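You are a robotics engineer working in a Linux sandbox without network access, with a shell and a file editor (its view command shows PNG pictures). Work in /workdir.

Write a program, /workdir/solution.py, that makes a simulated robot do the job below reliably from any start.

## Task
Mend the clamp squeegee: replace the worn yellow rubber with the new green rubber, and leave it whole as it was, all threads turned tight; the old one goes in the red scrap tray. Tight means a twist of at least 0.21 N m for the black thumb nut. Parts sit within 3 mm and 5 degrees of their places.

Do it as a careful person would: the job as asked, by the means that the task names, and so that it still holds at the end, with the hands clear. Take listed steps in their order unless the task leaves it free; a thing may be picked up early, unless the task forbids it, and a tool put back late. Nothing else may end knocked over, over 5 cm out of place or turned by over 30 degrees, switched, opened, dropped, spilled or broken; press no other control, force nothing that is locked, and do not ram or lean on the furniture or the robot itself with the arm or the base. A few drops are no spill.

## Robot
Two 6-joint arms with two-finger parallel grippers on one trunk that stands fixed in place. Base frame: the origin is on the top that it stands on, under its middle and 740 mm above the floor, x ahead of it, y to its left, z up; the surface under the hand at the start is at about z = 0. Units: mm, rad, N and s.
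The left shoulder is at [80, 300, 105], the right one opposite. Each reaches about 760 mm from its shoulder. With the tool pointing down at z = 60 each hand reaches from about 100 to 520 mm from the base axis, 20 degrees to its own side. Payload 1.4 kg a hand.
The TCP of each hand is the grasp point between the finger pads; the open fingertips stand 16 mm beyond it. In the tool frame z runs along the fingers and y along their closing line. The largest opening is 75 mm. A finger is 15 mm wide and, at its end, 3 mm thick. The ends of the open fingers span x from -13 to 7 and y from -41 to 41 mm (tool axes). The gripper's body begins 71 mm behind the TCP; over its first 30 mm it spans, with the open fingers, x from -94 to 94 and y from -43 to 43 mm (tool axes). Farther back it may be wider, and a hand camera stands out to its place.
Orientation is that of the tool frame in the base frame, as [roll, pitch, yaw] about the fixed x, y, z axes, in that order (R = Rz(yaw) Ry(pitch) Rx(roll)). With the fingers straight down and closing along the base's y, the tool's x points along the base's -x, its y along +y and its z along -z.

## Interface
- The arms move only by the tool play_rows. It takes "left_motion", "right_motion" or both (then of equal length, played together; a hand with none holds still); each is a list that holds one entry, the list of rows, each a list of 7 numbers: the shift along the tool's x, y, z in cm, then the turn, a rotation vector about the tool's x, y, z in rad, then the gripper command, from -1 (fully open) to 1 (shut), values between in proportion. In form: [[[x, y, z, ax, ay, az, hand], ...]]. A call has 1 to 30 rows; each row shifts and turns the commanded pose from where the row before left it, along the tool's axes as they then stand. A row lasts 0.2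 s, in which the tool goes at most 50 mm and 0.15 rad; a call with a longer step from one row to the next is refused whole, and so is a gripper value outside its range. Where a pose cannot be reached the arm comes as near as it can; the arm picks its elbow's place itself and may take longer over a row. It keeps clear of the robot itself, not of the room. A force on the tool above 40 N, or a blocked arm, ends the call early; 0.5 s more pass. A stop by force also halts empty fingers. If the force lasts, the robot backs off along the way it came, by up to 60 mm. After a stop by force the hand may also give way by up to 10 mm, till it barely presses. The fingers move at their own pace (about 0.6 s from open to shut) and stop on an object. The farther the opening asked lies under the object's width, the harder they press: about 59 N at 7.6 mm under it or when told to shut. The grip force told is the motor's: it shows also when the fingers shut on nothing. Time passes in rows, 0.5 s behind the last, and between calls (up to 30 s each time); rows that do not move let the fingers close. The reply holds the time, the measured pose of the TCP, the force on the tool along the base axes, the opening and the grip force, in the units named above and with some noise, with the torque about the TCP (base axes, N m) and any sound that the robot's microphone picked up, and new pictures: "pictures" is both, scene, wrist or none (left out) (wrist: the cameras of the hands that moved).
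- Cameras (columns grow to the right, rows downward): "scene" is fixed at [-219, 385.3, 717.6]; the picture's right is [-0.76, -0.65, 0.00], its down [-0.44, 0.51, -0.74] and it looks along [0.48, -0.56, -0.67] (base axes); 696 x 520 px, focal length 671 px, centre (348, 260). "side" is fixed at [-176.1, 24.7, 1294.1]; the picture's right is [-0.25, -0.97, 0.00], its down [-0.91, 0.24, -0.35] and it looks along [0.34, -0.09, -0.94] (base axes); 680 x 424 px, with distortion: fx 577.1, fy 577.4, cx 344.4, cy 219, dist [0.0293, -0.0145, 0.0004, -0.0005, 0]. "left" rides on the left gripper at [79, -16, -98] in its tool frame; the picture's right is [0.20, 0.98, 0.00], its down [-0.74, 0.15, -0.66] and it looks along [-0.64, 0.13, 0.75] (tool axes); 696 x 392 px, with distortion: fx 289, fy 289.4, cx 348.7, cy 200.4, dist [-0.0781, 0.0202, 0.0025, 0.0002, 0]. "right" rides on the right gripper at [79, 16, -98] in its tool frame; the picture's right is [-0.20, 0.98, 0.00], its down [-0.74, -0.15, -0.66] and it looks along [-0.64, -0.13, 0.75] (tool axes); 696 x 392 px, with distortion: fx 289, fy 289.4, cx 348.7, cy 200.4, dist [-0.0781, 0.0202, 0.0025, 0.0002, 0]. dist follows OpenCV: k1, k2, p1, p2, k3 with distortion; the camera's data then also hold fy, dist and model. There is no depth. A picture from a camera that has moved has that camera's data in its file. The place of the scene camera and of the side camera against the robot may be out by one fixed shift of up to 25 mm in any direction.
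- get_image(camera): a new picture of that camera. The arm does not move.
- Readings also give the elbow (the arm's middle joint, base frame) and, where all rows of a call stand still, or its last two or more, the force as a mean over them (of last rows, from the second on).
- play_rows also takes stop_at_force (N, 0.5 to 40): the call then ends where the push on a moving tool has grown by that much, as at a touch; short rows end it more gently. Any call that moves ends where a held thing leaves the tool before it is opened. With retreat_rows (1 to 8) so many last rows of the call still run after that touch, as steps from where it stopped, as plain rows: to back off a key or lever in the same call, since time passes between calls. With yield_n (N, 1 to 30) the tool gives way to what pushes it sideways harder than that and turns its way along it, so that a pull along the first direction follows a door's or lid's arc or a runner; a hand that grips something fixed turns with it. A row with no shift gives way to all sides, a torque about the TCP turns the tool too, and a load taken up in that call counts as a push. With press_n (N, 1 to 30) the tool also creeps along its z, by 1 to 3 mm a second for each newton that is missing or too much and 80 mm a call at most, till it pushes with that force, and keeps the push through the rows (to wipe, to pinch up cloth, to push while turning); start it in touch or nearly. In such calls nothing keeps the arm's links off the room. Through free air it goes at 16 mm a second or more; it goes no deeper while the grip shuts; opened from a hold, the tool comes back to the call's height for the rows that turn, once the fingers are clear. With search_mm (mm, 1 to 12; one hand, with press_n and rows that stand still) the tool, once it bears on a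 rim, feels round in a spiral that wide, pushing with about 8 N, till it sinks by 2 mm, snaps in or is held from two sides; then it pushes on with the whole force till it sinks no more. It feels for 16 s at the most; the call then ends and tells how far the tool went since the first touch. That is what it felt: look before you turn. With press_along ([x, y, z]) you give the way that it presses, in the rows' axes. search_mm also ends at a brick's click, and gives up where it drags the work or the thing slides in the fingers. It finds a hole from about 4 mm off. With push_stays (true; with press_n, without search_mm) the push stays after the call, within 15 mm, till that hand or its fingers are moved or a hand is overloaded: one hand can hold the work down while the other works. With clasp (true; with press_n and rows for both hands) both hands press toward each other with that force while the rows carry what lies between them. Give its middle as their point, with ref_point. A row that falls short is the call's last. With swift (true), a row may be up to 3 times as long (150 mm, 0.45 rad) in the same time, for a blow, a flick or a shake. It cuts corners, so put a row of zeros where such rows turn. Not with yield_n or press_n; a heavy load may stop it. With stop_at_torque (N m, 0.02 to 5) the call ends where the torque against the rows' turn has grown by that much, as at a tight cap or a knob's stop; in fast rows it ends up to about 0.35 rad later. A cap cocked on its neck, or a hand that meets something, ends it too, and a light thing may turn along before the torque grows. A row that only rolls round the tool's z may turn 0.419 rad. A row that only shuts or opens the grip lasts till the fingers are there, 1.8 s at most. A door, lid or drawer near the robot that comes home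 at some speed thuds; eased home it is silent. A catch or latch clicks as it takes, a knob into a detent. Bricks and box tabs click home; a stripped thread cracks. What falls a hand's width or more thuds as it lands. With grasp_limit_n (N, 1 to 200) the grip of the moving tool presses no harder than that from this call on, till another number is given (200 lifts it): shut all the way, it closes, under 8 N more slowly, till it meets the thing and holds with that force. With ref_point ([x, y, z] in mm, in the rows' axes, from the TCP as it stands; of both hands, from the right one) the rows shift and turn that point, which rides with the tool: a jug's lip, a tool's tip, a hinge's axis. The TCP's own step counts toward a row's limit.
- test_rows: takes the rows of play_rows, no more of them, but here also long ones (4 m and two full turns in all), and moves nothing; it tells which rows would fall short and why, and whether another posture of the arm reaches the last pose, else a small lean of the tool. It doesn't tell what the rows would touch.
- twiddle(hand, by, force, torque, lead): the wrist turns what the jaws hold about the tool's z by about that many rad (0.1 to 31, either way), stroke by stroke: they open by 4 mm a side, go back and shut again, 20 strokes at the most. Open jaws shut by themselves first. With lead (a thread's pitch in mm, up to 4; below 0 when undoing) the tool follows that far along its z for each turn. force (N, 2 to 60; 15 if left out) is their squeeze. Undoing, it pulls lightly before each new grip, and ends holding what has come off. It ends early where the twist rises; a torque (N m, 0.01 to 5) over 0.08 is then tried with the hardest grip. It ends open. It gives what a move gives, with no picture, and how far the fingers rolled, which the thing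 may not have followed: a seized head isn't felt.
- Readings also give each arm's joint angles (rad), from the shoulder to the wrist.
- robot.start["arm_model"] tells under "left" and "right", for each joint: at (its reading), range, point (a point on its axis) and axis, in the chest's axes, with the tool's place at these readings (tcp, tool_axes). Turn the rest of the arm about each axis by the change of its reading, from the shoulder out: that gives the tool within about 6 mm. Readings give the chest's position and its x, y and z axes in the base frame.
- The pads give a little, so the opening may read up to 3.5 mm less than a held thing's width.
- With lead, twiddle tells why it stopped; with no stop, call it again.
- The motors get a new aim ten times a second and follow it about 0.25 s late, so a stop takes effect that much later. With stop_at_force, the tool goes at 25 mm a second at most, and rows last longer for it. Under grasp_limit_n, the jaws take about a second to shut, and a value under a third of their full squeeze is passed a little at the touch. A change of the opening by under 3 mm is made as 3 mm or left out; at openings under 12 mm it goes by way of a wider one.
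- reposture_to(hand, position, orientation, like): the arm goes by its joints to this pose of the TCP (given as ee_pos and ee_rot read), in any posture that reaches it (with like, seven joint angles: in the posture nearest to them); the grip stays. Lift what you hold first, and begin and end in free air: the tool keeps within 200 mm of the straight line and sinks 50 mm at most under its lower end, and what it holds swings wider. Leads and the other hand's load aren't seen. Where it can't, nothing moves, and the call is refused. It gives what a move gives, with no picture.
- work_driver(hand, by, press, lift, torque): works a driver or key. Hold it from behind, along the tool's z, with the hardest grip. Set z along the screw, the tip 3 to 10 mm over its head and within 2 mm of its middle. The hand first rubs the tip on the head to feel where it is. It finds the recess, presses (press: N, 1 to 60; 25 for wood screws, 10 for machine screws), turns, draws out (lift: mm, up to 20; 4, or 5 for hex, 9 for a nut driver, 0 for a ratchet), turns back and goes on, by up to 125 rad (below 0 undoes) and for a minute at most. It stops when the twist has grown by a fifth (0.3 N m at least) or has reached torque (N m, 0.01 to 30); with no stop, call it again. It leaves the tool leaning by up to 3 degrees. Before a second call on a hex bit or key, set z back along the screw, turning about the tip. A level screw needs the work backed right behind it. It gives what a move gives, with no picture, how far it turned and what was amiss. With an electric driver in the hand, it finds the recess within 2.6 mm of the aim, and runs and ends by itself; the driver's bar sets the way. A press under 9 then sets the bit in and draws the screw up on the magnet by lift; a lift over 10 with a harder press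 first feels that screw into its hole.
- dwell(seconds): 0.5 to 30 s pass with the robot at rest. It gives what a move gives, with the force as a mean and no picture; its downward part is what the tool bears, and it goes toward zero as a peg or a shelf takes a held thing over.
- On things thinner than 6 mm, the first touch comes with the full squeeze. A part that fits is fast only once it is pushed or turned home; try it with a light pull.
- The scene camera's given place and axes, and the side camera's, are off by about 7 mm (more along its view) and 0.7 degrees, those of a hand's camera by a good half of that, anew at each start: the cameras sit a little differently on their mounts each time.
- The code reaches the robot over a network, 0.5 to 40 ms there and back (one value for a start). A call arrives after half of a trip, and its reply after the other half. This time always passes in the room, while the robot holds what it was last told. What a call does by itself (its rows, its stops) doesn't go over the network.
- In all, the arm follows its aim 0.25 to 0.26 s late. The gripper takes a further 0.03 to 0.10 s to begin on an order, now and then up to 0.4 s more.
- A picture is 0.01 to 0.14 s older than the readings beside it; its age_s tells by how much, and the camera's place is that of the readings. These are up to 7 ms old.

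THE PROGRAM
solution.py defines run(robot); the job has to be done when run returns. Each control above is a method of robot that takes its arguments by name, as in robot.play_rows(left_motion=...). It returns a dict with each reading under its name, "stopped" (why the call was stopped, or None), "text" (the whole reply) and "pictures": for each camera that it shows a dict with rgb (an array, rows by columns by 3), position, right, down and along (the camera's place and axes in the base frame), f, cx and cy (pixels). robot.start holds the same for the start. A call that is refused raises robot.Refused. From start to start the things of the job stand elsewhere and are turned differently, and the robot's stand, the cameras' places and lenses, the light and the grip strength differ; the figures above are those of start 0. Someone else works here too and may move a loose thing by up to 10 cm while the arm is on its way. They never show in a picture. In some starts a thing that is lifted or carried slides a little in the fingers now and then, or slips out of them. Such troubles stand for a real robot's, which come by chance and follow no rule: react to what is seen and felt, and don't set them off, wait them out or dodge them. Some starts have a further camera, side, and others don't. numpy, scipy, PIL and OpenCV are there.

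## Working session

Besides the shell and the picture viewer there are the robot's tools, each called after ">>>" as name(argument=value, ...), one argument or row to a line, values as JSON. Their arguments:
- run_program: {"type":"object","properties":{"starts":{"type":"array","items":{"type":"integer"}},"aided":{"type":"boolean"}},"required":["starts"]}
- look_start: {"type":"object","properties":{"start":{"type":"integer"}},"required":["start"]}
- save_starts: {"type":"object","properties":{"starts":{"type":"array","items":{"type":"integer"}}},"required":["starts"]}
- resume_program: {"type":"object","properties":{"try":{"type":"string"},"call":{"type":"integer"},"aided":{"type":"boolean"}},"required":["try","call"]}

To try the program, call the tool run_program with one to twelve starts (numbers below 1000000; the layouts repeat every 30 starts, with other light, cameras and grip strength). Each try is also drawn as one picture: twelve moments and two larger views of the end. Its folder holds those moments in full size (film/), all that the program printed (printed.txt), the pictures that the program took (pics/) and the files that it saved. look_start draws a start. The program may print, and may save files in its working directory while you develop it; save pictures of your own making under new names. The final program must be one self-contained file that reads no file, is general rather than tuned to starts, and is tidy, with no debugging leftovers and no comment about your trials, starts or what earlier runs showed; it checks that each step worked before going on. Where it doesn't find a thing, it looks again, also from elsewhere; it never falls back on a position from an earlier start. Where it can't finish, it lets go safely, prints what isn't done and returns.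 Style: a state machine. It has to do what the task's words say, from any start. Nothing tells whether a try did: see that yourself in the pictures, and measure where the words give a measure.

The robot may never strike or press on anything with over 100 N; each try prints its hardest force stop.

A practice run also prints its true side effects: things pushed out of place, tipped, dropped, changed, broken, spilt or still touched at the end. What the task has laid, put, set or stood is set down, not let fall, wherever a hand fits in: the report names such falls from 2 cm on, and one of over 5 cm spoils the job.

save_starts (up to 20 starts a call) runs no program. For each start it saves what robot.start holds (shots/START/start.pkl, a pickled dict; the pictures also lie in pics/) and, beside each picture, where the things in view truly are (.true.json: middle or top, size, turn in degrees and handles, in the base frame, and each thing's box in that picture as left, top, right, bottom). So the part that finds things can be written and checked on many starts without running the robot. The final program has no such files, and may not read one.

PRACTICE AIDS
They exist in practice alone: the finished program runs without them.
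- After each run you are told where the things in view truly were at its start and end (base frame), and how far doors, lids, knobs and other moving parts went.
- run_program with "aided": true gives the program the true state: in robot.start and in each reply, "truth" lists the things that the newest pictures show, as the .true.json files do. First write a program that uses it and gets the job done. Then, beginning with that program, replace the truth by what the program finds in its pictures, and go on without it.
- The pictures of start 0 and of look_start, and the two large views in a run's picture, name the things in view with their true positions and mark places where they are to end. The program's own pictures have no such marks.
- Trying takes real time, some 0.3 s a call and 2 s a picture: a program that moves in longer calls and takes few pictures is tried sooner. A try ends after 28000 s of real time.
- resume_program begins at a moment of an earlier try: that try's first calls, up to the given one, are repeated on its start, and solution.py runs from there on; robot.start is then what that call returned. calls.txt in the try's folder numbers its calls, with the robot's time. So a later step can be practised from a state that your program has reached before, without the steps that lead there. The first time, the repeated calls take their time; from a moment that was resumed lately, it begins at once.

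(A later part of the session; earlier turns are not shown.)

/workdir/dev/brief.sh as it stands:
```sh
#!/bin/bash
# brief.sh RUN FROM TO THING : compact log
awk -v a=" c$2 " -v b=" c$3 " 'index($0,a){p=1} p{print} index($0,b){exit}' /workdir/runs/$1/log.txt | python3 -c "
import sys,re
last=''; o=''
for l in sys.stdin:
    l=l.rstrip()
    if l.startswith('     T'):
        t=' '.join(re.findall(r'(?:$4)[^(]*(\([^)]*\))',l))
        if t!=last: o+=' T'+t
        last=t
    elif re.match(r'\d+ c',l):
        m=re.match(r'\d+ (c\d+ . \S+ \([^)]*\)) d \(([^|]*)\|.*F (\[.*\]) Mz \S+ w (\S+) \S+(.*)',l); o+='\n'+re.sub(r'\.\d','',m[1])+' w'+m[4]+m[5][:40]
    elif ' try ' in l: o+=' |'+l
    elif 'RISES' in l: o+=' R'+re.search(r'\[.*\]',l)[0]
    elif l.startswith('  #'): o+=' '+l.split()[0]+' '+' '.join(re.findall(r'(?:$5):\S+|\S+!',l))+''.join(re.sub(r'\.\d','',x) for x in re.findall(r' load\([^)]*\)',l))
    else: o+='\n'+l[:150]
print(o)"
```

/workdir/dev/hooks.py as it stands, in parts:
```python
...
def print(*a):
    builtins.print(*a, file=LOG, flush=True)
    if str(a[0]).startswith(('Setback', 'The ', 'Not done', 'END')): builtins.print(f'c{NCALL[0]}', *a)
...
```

View /workdir/tmp/m.png

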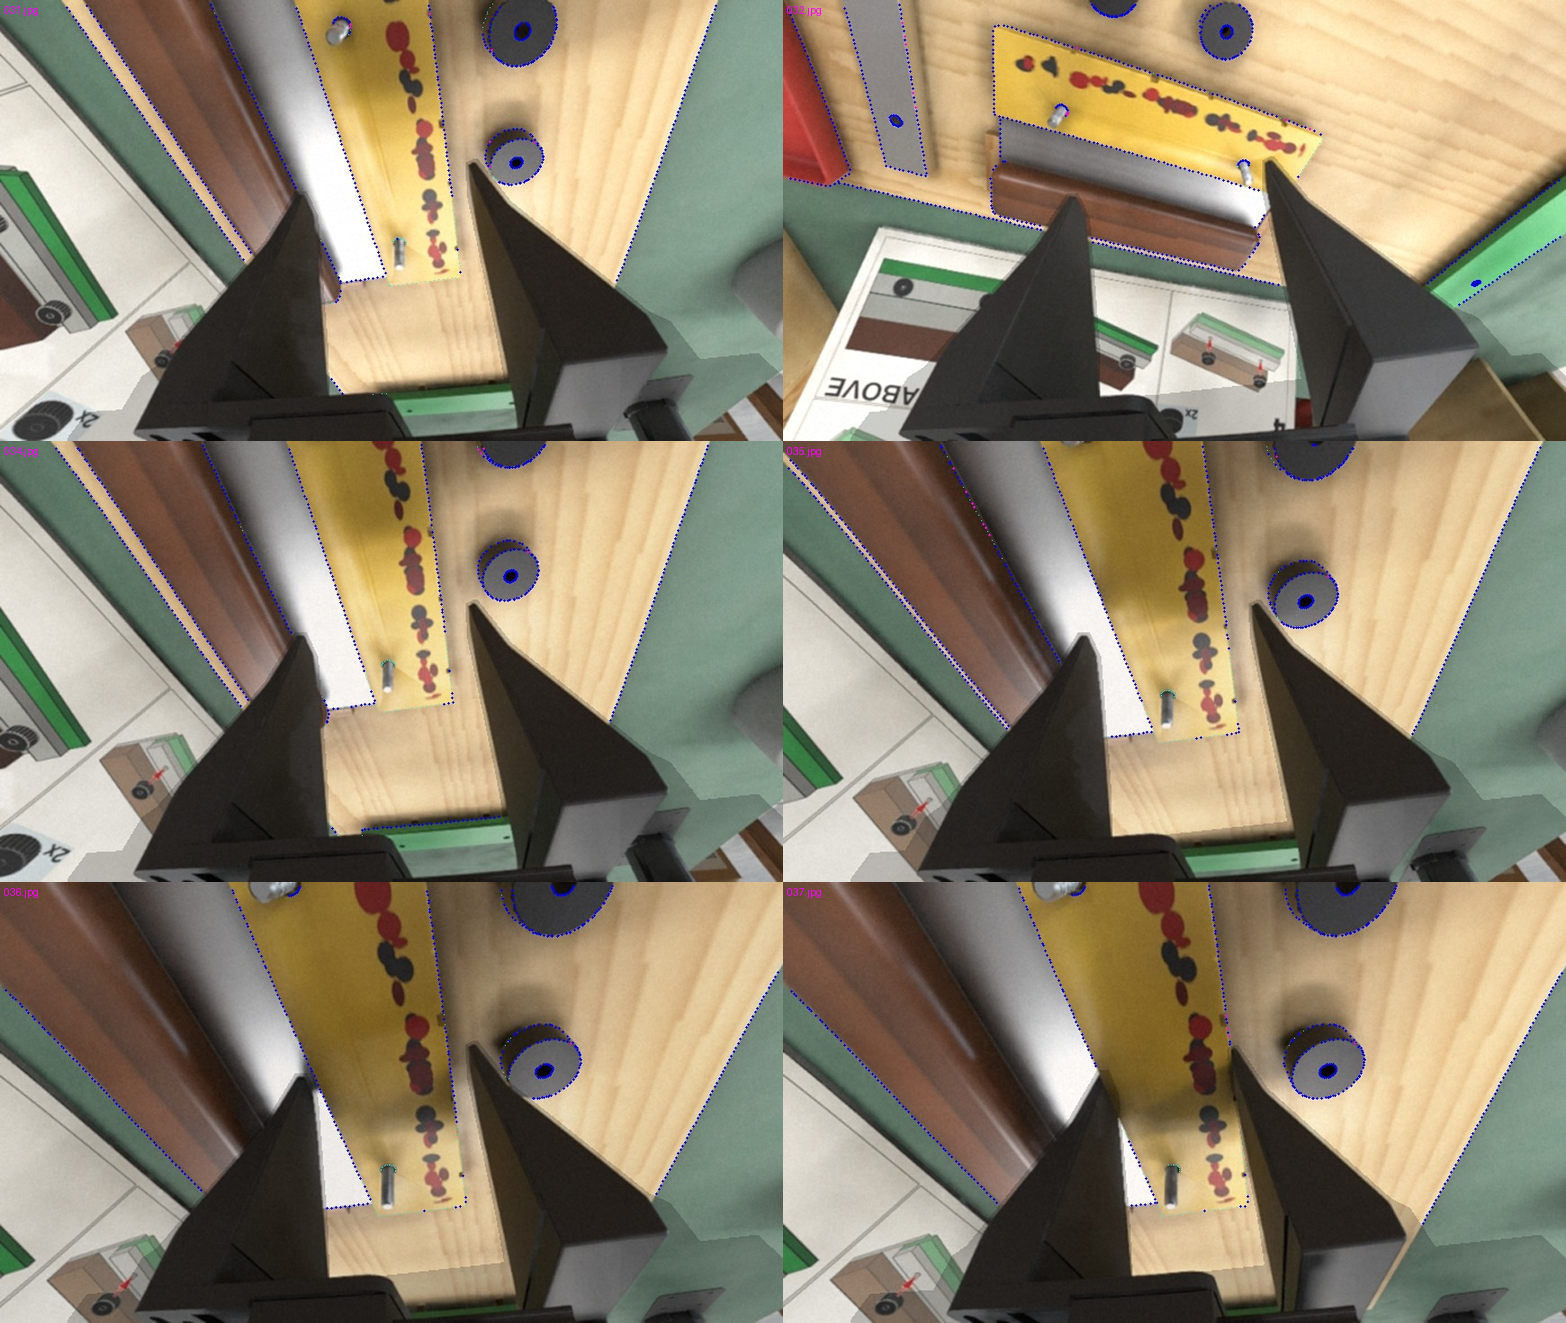

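```bash
cd /workdir/dev; cat > an5.py <<'E'
import re,glob,numpy as np
np.set_printoptions(precision=2,suppress=True,linewidth=200)
pat=re.compile(r'\d+ c(\d+) (.) (\S+) \((\S+) (\S+) (\S+) \| (\S+) (\S+) (\S+)\) d \((\S+) (\S+) (\S+) \| (\S+) (\S+) (\S+)\) F \[(.*)\] Mz (\S+) w (\S+) (\S+)(.*)')
rows=[]
for f in sorted(glob.glob('/workdir/runs/02[04]_*/log.txt')):
    L=open(f).read().split('\n')
    for i,l in enumerate(L):
        if 'is tight at' in l:
            j=i
            while 'grip_nut' not in L[j]: j-=1
            m=pat.match(L[j]); e=pat.match(L[i-1]); b=pat.match(L[j-1])
            mz=[float(pat.match(x)[17]) for x in L[j:i] if pat.match(x)]
            print(f.split('/')[3],'z %s->%s yaw %s w %s->%s'%(m[6],e[6],m[9],m[18],e[18]),l.split()[-3],np.array(mz))
E
python3 an5.py
```

```text
020_start14 z 54.5->54.1 yaw 81.7 w 26.2->26.2 0.36 [0.01 0.22 0.28 0.24 0.24 0.36 0.36]
020_start14 z 55.6->55.2 yaw 64.5 w 26.2->26.2 0.45 [-0.02  0.3   0.49  0.47]
020_start15 z 55.4->55.0 yaw 78.4 w 26.7->26.7 0.47 [-0.04  0.33  0.28  0.21  0.17  0.23  0.23  0.29  0.51  0.49]
020_start15 z 57.1->56.5 yaw 60.7 w 27.1->27.1 0.36 [-0.02  0.3   0.38  0.25  0.38]
020_start16 z 54.8->54.1 yaw 81.2 w 26.4->26.4 0.35 [-0.01  0.19  0.14  0.18  0.19  0.31  0.19  0.35  0.37  0.44]
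020_start16 z 56.3->56.1 yaw 65.1 w 26.7->26.7 0.36 [0.   0.23 0.27 0.3  0.3  0.26 0.3  0.4  0.37]
020_start18 z 55.7->55.5 yaw 82.1 w 26.9->26.2 0.40 [-0.05  0.18  0.13  0.25  0.27  0.26  0.32  0.25  0.41  0.2   0.33  0.39  0.36  0.36  0.42  0.45]
020_start18 z 55.6->55.4 yaw 63.2 w 26.6->26.2 0.39 [-0.09  0.32  0.25  0.25  0.26  0.36  0.27  0.42  0.35  0.41]
020_start30 z 56.0->55.5 yaw 86.3 w 26.0->26.0 0.40 [-0.05  0.2   0.25  0.23  0.26  0.43  0.4 ]
020_start30 z 56.3->56.1 yaw 68.6 w 26.2->26.2 0.40 [0.   0.31 0.28 0.18 0.43 0.46]
020_start31 z 55.4->55.3 yaw 84.4 w 26.6->26.1 0.37 [-0.02  0.15  0.09  0.2   0.13  0.26  0.31  0.28  0.38  0.44]
020_start31 z 57.2->57.2 yaw 64.4 w 26.7->26.7 0.37 [-0.03  0.36  0.39  0.45]
020_start33 z 55.6->55.3 yaw 76.8 w 26.7->26.7 0.36 [0.   0.17 0.13 0.36 0.24 0.29 0.23 0.38 0.45]
020_start33 z 57.1->56.8 yaw 59.4 w 26.7->26.7 0.42 [0.04 0.27 0.34 0.35 0.45 0.28 0.34 0.56 0.43]
020_start40 z 54.6->54.2 yaw 82.9 w 26.7->26.7 0.37 [0.01 0.19 0.25 0.17 0.3  0.31 0.39 0.43]
020_start40 z 56.5->56.1 yaw 65.0 w 26.7->26.7 0.35 [0.04 0.32 0.32 0.37 0.58]
020_start41 z 54.8->54.0 yaw 79.2 w 26.6->26.6 0.40 [-0.05  0.14  0.14  0.07  0.07  0.16  0.16  0.15  0.11  0.19  0.51  0.42]
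020_start41 z 55.2->54.5 yaw 63.1 w 27.0->27.0 0.35 [0.01 0.24 0.31 0.34 0.37 0.41]
020_start42 z 55.6->55.4 yaw 79.7 w 26.9->26.9 0.49 [-0.02  0.27  0.32  0.34  0.28  0.36  0.18  0.33  0.51  0.52]
020_start42 z 56.3->56.3 yaw 61.8 w 26.9->26.9 0.41 [-0.05  0.22  0.29  0.35  0.49  0.43]
024_start60 z 54.8->54.4 yaw 86.7 w 26.2->26.2 0.45 [0.01 0.24 0.26 0.25 0.3  0.3  0.31 0.47 0.51]
024_start60 z 57.0->56.9 yaw 68.8 w 26.9->26.9 0.37 [0.01 0.22 0.29 0.24 0.32 0.38 0.41]
024_start61 z 56.1->55.7 yaw 84.5 w 27.0->27.0 0.40 [-0.01  0.13  0.14  0.2   0.27  0.29  0.32  0.45  0.43]
024_start61 z 57.1->56.8 yaw 64.6 w 26.8->26.8 0.37 [0.02 0.23 0.3  0.3  0.34 0.43 0.4 ]
024_start62 z 55.3->55.1 yaw 81.7 w 26.6->26.6 0.36 [0.04 0.18 0.15 0.25 0.26 0.32 0.19 0.37 0.34 0.36]
024_start62 z 56.0->56.0 yaw 60.0 w 26.4->26.4 0.45 [-0.03  0.38  0.15  0.33  0.36  0.57  0.3   0.47]
024_start63 z 54.9->54.7 yaw 76.5 w 26.6->26.1 0.35 [-0.05  0.14  0.15  0.24  0.23  0.25  0.29  0.26  0.36  0.38]
024_start63 z 56.0->55.9 yaw 59.3 w 26.8->26.2 0.38 [-0.08  0.2   0.27  0.18  0.18  0.21  0.39  0.39]
024_start64 z 56.1->55.6 yaw 73.0 w 26.3->26.3 0.35 [0.01 0.08 0.08 0.2  0.14 0.16 0.1  0.25 0.31 0.43 0.37]
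024_start64 z 57.0->56.6 yaw 53.0 w 26.8->26.3 0.39 [-0.03  0.29  0.34  0.3   0.29  0.4   0.3   0.45]
024_start66 z 55.5->55.3 yaw 82.2 w 26.1->26.1 0.37 [-0.03  0.18  0.26  0.27  0.26  0.29  0.39  0.4 ]
024_start66 z 57.4->57.4 yaw 61.5 w 26.7->26.7 0.35 [-0.02  0.24  0.26  0.32  0.24  0.21  0.32  0.29  0.37  0.35]
024_start67 z 56.3->56.0 yaw 81.6 w 26.4->26.2 0.44 [-0.04  0.14  0.13  0.19  0.19  0.25  0.2   0.26  0.25  0.29  0.38  0.49  0.48]
024_start67 z 56.5->56.2 yaw 57.4 w 26.6->26.6 0.41 [0.07 0.29 0.36 0.45 0.32 0.47]
024_start69 z 55.4->55.3 yaw 78.6 w 26.7->26.7 0.44 [0.02 0.22 0.27 0.26 0.29 0.33 0.45 0.54]
024_start69 z 56.6->56.0 yaw 60.6 w 26.8->26.3 0.43 [-0.04  0.18  0.31  0.26  0.16  0.28  0.34  0.29  0.44  0.49]
024_start70 z 56.2->55.9 yaw 83.3 w 26.7->26.0 0.41 [-0.05  0.13  0.21  0.18  0.23  0.23  0.16  0.3   0.39  0.13  0.26  0.41  0.45]
024_start70 z 56.0->55.7 yaw 65.1 w 26.3->26.3 0.39 [0.01 0.24 0.3  0.31 0.27 0.4  0.51]
024_start71 z 53.1->52.5 yaw 83.5 w 28.5->29.6 0.88 [0.74 0.89 1.03]
024_start71 z 56.1->55.5 yaw 63.2 w 26.5->26.1 0.43 [-0.05  0.23  0.2   0.32  0.32  0.43  0.49]
```

```bash
cd /workdir/dev; cat > an6.py <<'E'
import re,glob,numpy as np,collections
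np.set_printoptions(precision=2,suppress=True,linewidth=200)
pat=re.compile(r'\d+ c(\d+) (.) (\S+) \((\S+) (\S+) (\S+) \| (\S+) (\S+) (\S+)\) d \((\S+) (\S+) (\S+) \| (\S+) (\S+) (\S+)\) F \[(.*)\] Mz (\S+) w (\S+) (\S+)(.*)')
D=collections.defaultdict(list)
for f in sorted(glob.glob('/workdir/runs/02[04]_*/log.txt')):
    last=None;k=0
    for l in open(f):
        m=pat.match(l)
        if not m: continue
        if m[3].endswith('align'):
            aimz=float(m[6])-float(m[12])
            k=k+1 if last and last[0]==m[3] and abs(last[1]-aimz)<8 else 0
            last=(m[3],aimz); D[m[3],min(k,2)].append((np.hypot(float(m[10]),float(m[11])),float(m[12]),f.split('/')[3],m[1],m[16]))
        else: last=None
for k in sorted(D):
    a=np.array([x[:2] for x in D[k]]); print(k,len(a),'xy',np.percentile(a[:,0],[50,90,99,100]),'z',np.percentile(a[:,1],[0,1,10,50,90,99,100]))
    print('    ',[(x[2][4:],x[3],x[1],x[4].split()[-1]) for x in D[k] if x[1]>4.5])
E
python3 an6.py
```

```text
('grip_nut/align', 0) 77 xy [1.03 1.86 2.58 2.72] z [-2.5  -2.2  -1.38  0.1   1.14  2.27  2.5 ]
     []
('grip_nut/align', 1) 49 xy [0.63 1.22 2.07 2.53] z [-1.3  -1.3  -1.02  0.    0.9   1.91  2.1 ]
     []
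('grip_nut/align', 2) 10 xy [0.56 0.91 1.4  1.46] z [-1.3  -1.18 -0.13  0.5   1.33  1.57  1.6 ]
     []
('pick/align', 0) 463 xy [ 0.85  1.88  4.07 11.5 ] z [-4.1  -2.41 -1.   -0.1   0.9  11.74 15.9 ]
     [('start14', '183', 4.7, '2.3'), ('start65', '75', 15.9, '13.'), ('start65', '276', 11.4, '6.9'), ('start65', '286', 11.3, '7.'), ('start65', '303', 14.6, '7.'), ('start65', '324', 9.4, '6.6'), ('start65', '338', 12.3, '8.6'), ('start68', '280', 13.3, '5.4'), ('start68', '294', 8.3, '5.5'), ('start70', '246', 11.4, '5.8'), ('start70', '265', 9.6, '6.8'), ('start70', '271', 12.8, '6.1')]
('pick/align', 1) 67 xy [ 0.98  2.6   9.8  13.01] z [-1.7  -1.5  -0.64  0.   10.6  14.38 15.7 ]
     [('start14', '184', 4.6, '5.2'), ('start65', '76', 15.7, '19.2'), ('start65', '277', 10.9, '11.5'), ('start65', '287', 11.4, '11.4'), ('start65', '304', 13.7, '11.2'), ('start65', '325', 9.9, '9.5'), ('start65', '339', 12.4, '14.4'), ('start68', '281', 12.8, '9.1'), ('start68', '295', 8.6, '7.8'), ('start70', '247', 10.4, '8.8'), ('start70', '272', 13.3, '10.2')]
('pick/align', 2) 53 xy [ 2.16  7.58 13.95 14.  ] z [-0.5  -0.45  0.64  8.2  13.68 15.15 16.5 ]
     [('start14', '185', 4.7, '6.1'), ('start14', '187', 4.7, '10.1'), ('start65', '77', 13.9, '25.3'), ('start65', '78', 16.5, '1.1'), ('start65', '278', 11.2, '13.4'), ('start65', '279', 11.8, '16.6'), ('start65', '280', 11.6, '19.3'), ('start65', '288', 11.7, '15.7'), ('start65', '289', 11.6, '18.5'), ('start65', '290', 12.3, '20.7'), ('start65', '305', 13.8, '14.6'), ('start65', '306', 13.9, '18.'), ('start65', '307', 13.8, '22.2'), ('start65', '326', 9.7, '12.7'), ('start65', '327', 9.7, '16.3'), ('start65', '328', 9.4, '17.4'), ('start65', '340', 11.2, '19.2'), ('start65', '341', 10.6, '22.4'), ('start65', '342', 11.9, '24.8'),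 ('start68', '282', 13.2, '12.6'), ('start68', '283', 13.2, '14.3'), ('start68', '284', 13.8, '16.5'), ('start68', '296', 8.2, '8.8'), ('start68', '297', 8.0, '11.9'), ('start68', '298', 8.0, '14.5'), ('start70', '248', 10.7, '12.2'), ('start70', '249', 10.6, '17.'), ('start70', '250', 10.7, '17.6'), ('start70', '273', 13.0, '13.'), ('start70', '274', 13.0, '16.8'), ('start70', '275', 12.3, '19.2')]
('reach_nut/align', 0) 128 xy [0.9  1.7  2.39 2.66] z [-3.4  -2.45 -1.73 -0.4   0.73  1.67  1.8 ]
     []
('reach_nut/align', 1) 60 xy [0.78 1.34 1.65 1.87] z [-1.7  -1.58 -0.92 -0.1   0.7   1.58  1.7 ]
     []
('reach_nut/align', 2) 25 xy [0.58 1.03 1.23 1.26] z [-1.1  -1.08 -0.76 -0.2   0.66  2.01  2.3 ]
     []
('start_nut/align', 0) 41 xy [0.67 1.42 1.88 2.02] z [-1.6  -1.32 -0.7  -0.3   0.5   1.42  1.9 ]
     []
('start_nut/align', 1) 35 xy [0.72 1.19 1.83 1.84] z [-1.6  -1.57 -0.92  0.    0.56  1.16  1.3 ]
     []
('start_nut/align', 2) 29 xy [0.71 1.38 1.93 2.01] z [-1.1  -1.02 -0.8   0.    0.92  1.2   1.2 ]
     []
('thread_strip/align', 0) 42 xy [0.88 1.7  2.24 2.4 ] z [-2.1  -1.98 -1.39 -0.65  0.1   0.46  0.5 ]
     []
('thread_strip/align', 1) 33 xy [0.61 1.11 1.88 1.9 ] z [-1.   -0.9  -0.66 -0.1   0.4   0.57  0.6 ]
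     []
('thread_strip/align', 2) 28 xy [0.8  1.26 1.9  2.11] z [-1.7  -1.62 -1.   -0.25  0.43  1.01  1.2 ]
     []
```

```bash
cd /workdir/dev; cat mk_ep.py ed.py; ./brief.sh 024_start64 149 180 clam 'bar' | cut -c1-250; ./brief.sh 024_start70 235 292 clam 'bar' | cut -c1-250
```

```text
# episodes of searches: views and truth
import re,glob,pickle,numpy as np
NAME={'old':'worn','new':'new ','bar':'clam','n0':'blac','n1':'blac','T':'red '}
EP=[]
for r in sorted(glob.glob('/workdir/runs/0*')):
    run=r.split('/')[-1]
    if int(run[:3])<18: continue
    try: L=open(r+'/log.txt').read().split('\n')
    except: continue
    cur=None; w=0; T=''
    for i,l in enumerate(L+['=====']):
        m=re.match(r'\d+ c\d+ . (\S+) .* w (\S+) ',l)
        if m: w=float(m[2]) if 'travel' in m[1] else 0
        if (m and w<70) or l.startswith('====='):
            if cur and cur['thing']: EP.append(cur)
            cur=None
        m=re.match(r'  #(\d+) \(',l)
        if m and w>70:
            cur=cur or dict(run=run,ids=[],thing=None,T=[]); cur['ids'].append(int(m[1])); cur['T'].append(L[i+1])
        m=re.match(r'  #(\d+) try (\w+):',l)
        if m and cur and not cur['thing']: cur['thing']=m[2]
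out=[]
for e in EP:
    rec=pickle.load(open(f"/workdir/runs/{e['run']}/fit/{e['ids'][0]:03d}.pkl",'rb')); tr=[]
    for T in e['T']:
        c=[[float(x) for x in re.findall(r'-?[\d.]+',x)] for x in re.findall(NAME[e['thing']]+r'\(([^)]*)\)',T)]
        if e['thing'] in('n0','n1'):
            o=rec['things']['left nut' if e['thing']=='n0' else 'right nut'][0][:2,3]; c=[x for x in c if np.hypot(*(x[:2]-o))>8]
        tr.append(c[0] if c else None)
    e['T']=tr
    if any(tr): out.append(e)
pickle.dump(out,open('/workdir/tmp/ep.pkl','wb'))
for k,e in enumerate(out): print(k,e['run'],e['thing'],len(e['ids']),e['ids'][0],[x for x in e['T'] if x][0],end=' | ' if k%2==0 else '\n')
def sub(f,a,b):
    f='/workdir/dev/src/'+[x for x in __import__('os').listdir('/workdir/dev/src') if x.startswith(f+'_')][0]
    s=open(f).read(); assert s.count(a)==1,(f,a,s.count(a)); open(f,'w').write(s.replace(a,b))

c149 r park/carry (-10 -67 74 | -0 -0 53) w3.1
The DROP bar 8 21 (-10.0 -67.8 74.0 | -0.1 -0.7 53.8) ['clam(-22 -47 40 y-32 t94)']
Setback (lift off the clamp bar): the right arm the held thing left the tool
===== RECOVER call 149
c150 r empty_hand/open_and_rise (-9 -68 74 | -0 -0 53) w40.0
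c151 r empty_hand/open_and_rise (-11 -69 81 | 0 -0 53) w40.0
===== REMOVE_BAR call 151
c152 r find/travel (-20 -64 123 | -0 0 12) w74.9 #32 bar:0.00! T(-22 -47 40 y-32 t94) |  try lead bar:0.72 [0.72] m1.35 (33.0 -34.3 35.0 | 3.6 56.2 2.9)
c153 r find/travel (-19 -34 125 | -0 0 56) w74.9 #33 bar:0.09! |  try lead bar:0.75 [0.67 0.82] m1.49 (54.5 -0.2 18.4 | -7.6 -105.7 3.2) |  #34 try bar:0.75 [0.67 0.82] m1.49 (54.5 -0.2 18.4 | -7.6 -105.7 3.2)
c154 r pick/travel (37 -1 80 | -16 4 88) w27.3 #35 bar:0.55 |  #36 try bar:0.70 [0.7] m0.91 (56.3 -0.3 17.4 | -6.1 -106.7 5.1)
c155 r pick/align (46 -2 56 | -18 3 91) w27.3 #37 bar:0.54 T(-14 -51 40 y-23 t90)
c156 r pick/align (46 -3 56 | -18 2 91) w27.3 #38 bar:0.55
c157 r pick/align (46 -2 55 | -18 2 91) w27.0 #39 bar:0.53
c158 r pick/align (46 -2 56 | -18 2 91) w27.0 #40 bar:0.50 T(-13 -51 40 y-23 t90) |  #41 try bar:0.61 [0.61] m0.52 (55.6 -1.2 17.4 | -6.2 -106.7 5.1)
c159 r pick/align (45 -2 56 | -19 2 91) w27.0 #42 bar:0.59 T(-13 -52 40 y-23 t90)
Setback (lift off the clamp bar): the clamp bar cannot be lined up with
===== RECOVER call 159
c160 r empty_hand/open_and_rise (51 -2 59 | -20 2 91) w42.6
c161 r empty_hand/open_and_rise (38 -6 68 | -16 3 91) w42.9
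===== REMOVE_BAR call 161
c162 r find/travel (-20 -0 124 | 0 0 20) w74.9 #43 bar:0.44 T(-35 -44 30 y-21 t174) |  try lead bar:1.00 [1.] m6.37 (-33.5 -44.8 24.4 | 2.2 -5.3 -21.0)
c163 r find/travel (-33 -45 125 | 0 -0 58) w74.9 #44 bar:0.40 |  try lead bar:0.97 [1.   0.94] m7.43 (-33.6 -44.9 24.3 | 2.3 -4.7 -20.9) |  #45 try bar:0.97 [1.   0.94] m7.43 (-33.6 -44.9 24.3 | 2.3 -4.7 -20.9)
c164 r pick/travel (-34 -34 79 | -4 -2 69) w42.9 #46 bar:0.89
c165 r pick/align (-34 -35 63 | -4 -2 69) w42.9 #47 bar:0.89
c166 r pick/align (-32 -35 41 | -5 -2 69) w42.9 #48 bar:0.92
c167 r fetch/pick (-32 -35 41 | -5 -2 68) w27.6 #49 bar:0.88 load(-34 -45 24 | 2 -5 -20)
c168 r carry/lift (-32 -35 53 | -4 -2 69) w27.6 #50 bar:0.90 load(-34 -45 36 | 2 -5 -20) T(-36 -44 42 y-21 t174)
c169 r park/carry (-8 -164 45 | 0 0 -0) w27.6 #51 bar:0.85 load(-17 -163 29 | 0 0 -90) T(-18 -162 35 y270 t179)
c170 r park/set_down (-8 -165 32 | 0 0 -0) w27.6
c171 r park/set_down (-7 -166 25 | 0 0 -0) w27.6 #52 bar:0.94 load(-18 -165 9 | -0 0 -90) T(-19 -164 15 y270 t180)
c172 r set_down/release (-7 -164 25 | 1 0 -0) w43.4
c173 r release/travel (-5 -164 83 | -0 -0 0) w43.4 #53 bar:1.00
===== SCRAP_OLD call 173
c174 r find/travel (-22 -273 123 | -0 0 -28) w74.6 #54 bar:1.00
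c175 r pick/travel (-9 -3 81 | 0 0 90) w64.5 #55 
c176 r pick/align (-12 -5 55 | 0 0 90) w64.5 #56  |  #57 try old:0.79 [0.79] m3.26 (-0.3 -0.0 17.2 | -0.0 0.0 -0.1)
c177 r pick/align (-10 -4 55 | -0 -0 89) w64.5 #58 
c178 r pick/align (-8 -3 34 | -0 -0 89) w64.5 #59 
c179 r pick/align (-10 -4 33 | 0 -0 90) w64.5 #60 
c180 r pick_to_fit/pick (-10 -5 33 | 0 -0 90) w48.4

c235 r thread_strip/carry (-30 -30 65 | 0 -0 90) w2.9
The DROP bar 2 8 (-30.8 -30.6 65.6 | 0.4 -0.3 90.2) ['clam(-44 -29 24 y0 t52)']
Setback (put the clamp bar back): the right arm the held thing left the tool
===== RECOVER call 235
c236 r empty_hand/open_and_rise (-30 -30 65 | 0 -0 90) w39.9
c237 r empty_hand/open_and_rise (-30 -32 78 | 0 0 90) w39.9
===== FIT_BAR call 237
c238 r find/travel (-30 -25 124 | -0 -0 34) w74.9 #101 bar:0.00! n0:0.00! n1:0.00! T(-44 -29 24 y0 t52) |  try lead bar:0.98 [0.98] m4.40 (-38.9 -30.1 19.9 | 0.2 -50.9 0.7)
c239 r find/travel (-38 -28 124 | 0 0 74) w74.9 #102 bar:0.00 n0:0.00! n1:0.00! |  try lead bar:0.95 [0.98 0.92] m3.78 (-39.0 -29.9 20.1 | 0.0 -51.0 0.7) |  #103 try bar:0.95 [0.98 0.92] m3.78 (-39.0 -29.9 20.1 | 0.0 -51.0 0.7)
c240 r find/travel (-70 -44 125 | 0 -0 35) w74.9 #104 bar:0.97 n0:0.00! n1:0.00! |  try lead n0:1.00 [1.] m5.24 (-105.4 -48.1 25.4 | upside 180)
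c241 r find/travel (-105 -49 125 | 0 0 81) w74.9 #105 bar:0.99 n0:0.00! n1:0.00! |  try lead n0:1.00 [1. 1.] m5.27 (-105.6 -48.3 9.0 | -0.3 0.2 -0.9) |  #106 try n0:1.00 [1. 1.] m5.27 (-105.6 -48.3 9.0 | -0.3 0.2 -0.9)
c242 r find/travel (-69 12 124 | 0 0 45) w74.9 #107 bar:0.99 n1:0.00! |  try lead n1:1.00 [1.] m4.74 (-89.6 13.6 8.8 | -0.0 0.0 0.1)
c243 r find/travel (-90 14 124 | 0 -0 89) w74.9 #108 bar:0.99 n1:0.00! |  try lead n1:1.00 [1. 1.] m4.88 (-89.7 13.5 9.1 | -0.2 0.1 -0.1) |  #109 try n1:1.00 [1. 1.] m4.88 (-89.7 13.5 9.1 | -0.2 0.1 -0.1)
c244 r pick/travel (-26 -35 80 | -26 1 -89) w26.5 #110 bar:0.59
c245 r pick/align (-24 -34 54 | -28 0 -89) w26.5 #111 bar:0.70
c246 r pick/align (-30 -34 45 | -27 0 -89) w26.5 #112 bar:0.64 T(-44 -29 23 y0 t44) |  #113 try bar:0.78 [0.78] m2.57 (-36.6 -26.5 19.9 | 0.2 -51.4 0.4)
c247 r pick/align (-30 -34 45 | -26 0 -89) w26.3 #114 bar:0.79
c248 r pick/align (-30 -34 45 | -27 0 -90) w26.3 #115 bar:0.70 T(-44 -29 23 y0 t43)
c249 r pick/align (-29 -34 45 | -27 0 -90) w26.3 #116 bar:0.70
c250 r pick/align (-30 -34 45 | -27 0 -90) w26.2 #117 bar:0.70
Setback (put the clamp bar back): the clamp bar cannot be lined up with
===== RECOVER call 250
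c251 r empty_hand/open_and_rise (-35 -34 49 | -28 0 -90) w41.9
c252 r empty_hand/open_and_rise (-43 -30 60 | -29 0 -89) w42.1
===== FIT_BAR call 252
c253 r find/travel (-37 -27 123 | 0 0 34) w75.0 #118 bar:0.93 T(-45 -29 23 y0 t48)
c254 r pick/travel (-22 -36 77 | -28 4 -91) w27.2 #119 bar:0.47
c255 r pick/align (-19 -32 51 | -33 2 -90) w27.2 #120 bar:0.92
c256 r pick/align (-18 -33 50 | -32 3 -90) w27.2 #121 bar:1.00 T(-46 -29 23 y0 t48)
c257 r pick/align (-19 -33 51 | -32 3 -90) w27.2 #122 bar:0.99
c258 r pick/align (-19 -33 51 | -32 3 -90) w27.2 #123 bar:1.00
c259 r pick/align (-19 -33 50 | -32 3 -91) w27.2 #124 bar:1.00
Setback (put the clamp bar back): the clamp bar cannot be lined up with
===== RECOVER call 259
c260 r empty_hand/open_and_rise (-23 -32 54 | -33 3 -91) w43.1
c261 r empty_hand/open_and_rise (-29 -36 76 | -29 4 -92) w43.3
===== FIT_BAR call 261
c262 r find/travel (-40 -32 124 | 0 1 34) w75.0 #125 bar:0.76
c263 r pick/travel (-23 -94 79 | 25 -2 88) w27.4 #126 bar:0.48
c264 r pick/align (-22 -95 50 | 32 -0 89) w27.4 #127 bar:0.56 T(-45 -29 23 y0 t48)
c265 r pick/align (-36 -97 45 | 35 0 89) w27.0 #128 bar:0.32 T(-45 -29 23 y-1 t44)
Setback (put the clamp bar back): the clamp bar is not where it was
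===== RECOVER call 265
c266 r empty_hand/open_and_rise (-43 -98 50 | 35 0 87) w41.4
c267 r empty_hand/open_and_rise (-42 -96 73 | 30 -0 87) w43.0
===== FIT_BAR call 267
c268 r find/travel (-40 -30 124 | 0 0 34) w75.0 #129 bar:0.73 T(-46 -29 23 y0 t46)
c269 r pick/travel (-28 -36 77 | 26 -1 89) w27.0 #130 bar:0.48
c270 r pick/align (-25 -34 53 | 29 0 90) w27.0 #131 bar:0.48
c271 r pick/align (-30 -33 45 | 26 -0 90) w26.9 #132 bar:0.35 T(-45 -29 23 y0 t40)
c272 r pick/align (-30 -34 45 | 26 -0 90) w26.7 #133 bar:0.36
c273 r pick/align (-30 -33 45 | 26 -0 90) w26.7 #134 bar:0.34
c274 r pick/align (-30 -33 45 | 26 -0 90) w26.7 #135 bar:0.33
c275 r pick/align (-31 -34 45 | 26 -0 90) w26.7 #136 bar:0.33 T(-45 -29 23 y0 t39)
Setback (put the clamp bar back): the clamp bar cannot be lined up with
===== RECOVER call 275
c276 r empty_hand/open_and_rise (-36 -34 49 | 28 -0 90) w42.3
c277 r empty_hand/open_and_rise (-44 -34 55 | 30 -0 89) w42.8
===== FIT_BAR call 277
c278 r find/travel (-40 -30 125 | 0 0 34) w74.8 #137 bar:0.60 T(-46 -29 23 y0 t40) |  try lead bar:0.98 [0.98] m6.14 (-40.8 -30.3 17.8 | 0.5 -38.0 0.0)
c279 r find/travel (-40 -31 124 | -0 0 74) w74.8 #138 bar:0.47 |  try lead bar:0.99 [0.98 0.99] m5.87 (-40.6 -30.2 17.8 | 0.5 -38.4 -0.0) |  #139 try bar:0.99 [0.98 0.99] m5.87 (-40.6 -30.2 17.8 | 0.5 -38.4 -0.0)
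c280 r pick/travel (-66 -34 80 | -38 -0 89) w33.7 #140 new:0.02! bar:0.95
c281 r pick/align (-66 -37 49 | -38 0 90) w33.7 #141 new:0.00! bar:1.00
c282 r pick/align (-53 -33 34 | -39 -0 90) w33.7 #142 new:0.00! bar:0.84
c283 r pick/align (-53 -35 34 | -39 -0 90) w33.7 #143 new:0.00! bar:0.83
c284 r pick_to_fit/pick (-53 -35 33 | -39 -0 89) w27.4 #144 new:0.00! bar:0.95 load(-40 -30 18 | 0 -40 -0) T(-46 -29 23 y-1 t39)
c285 r carry/lift (-55 -38 54 | -38 0 90) w27.4 #145 bar:0.95 load(-43 -34 39 | -0 -40 -0) T(-48 -33 43 y-1 t39)
c286 r thread_strip/carry (-42 -40 74 | 1 -1 90) w27.4 #146 bar:0.98 load(-41 -34 56 | 1 0 0) T(-43 -33 61 y0 t1) #147 bar:0.97 load(-41 -34 56 | 1 0 0)
c287 r thread_strip/carry (0 -5 74 | 0 -0 90) w27.4 #148 bar:0.95 load(1 -1 54 | -0 -0 0) T(1 -1 60 y0 t0)
c288 r thread_strip/align (1 -6 69 | 0 -0 90) w27.4 #149 bar:0.86 load(0 -2 49 | -0 0 0) T(-0 -1 54 y0 t0)
c289 r fit_strip/thread_strip (1 -7 58 | 0 -1 90) w27.4 #150 bar:0.92 load(0 -2 39 | 0 0 0) T(-0 -2 44 y0 t1)
c290 r fit_strip (0 -7 45 | 0 -0 89) w27.4 #151 bar:0.93 load(0 -3 27 | -0 -0 0) T(-0 -2 32 y0 t0)
c291 r fit_strip/release (1 -7 44 | -0 -1 90) w43.4
c292 r release/travel (2 -5 84 | -0 -0 90) w43.4
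```

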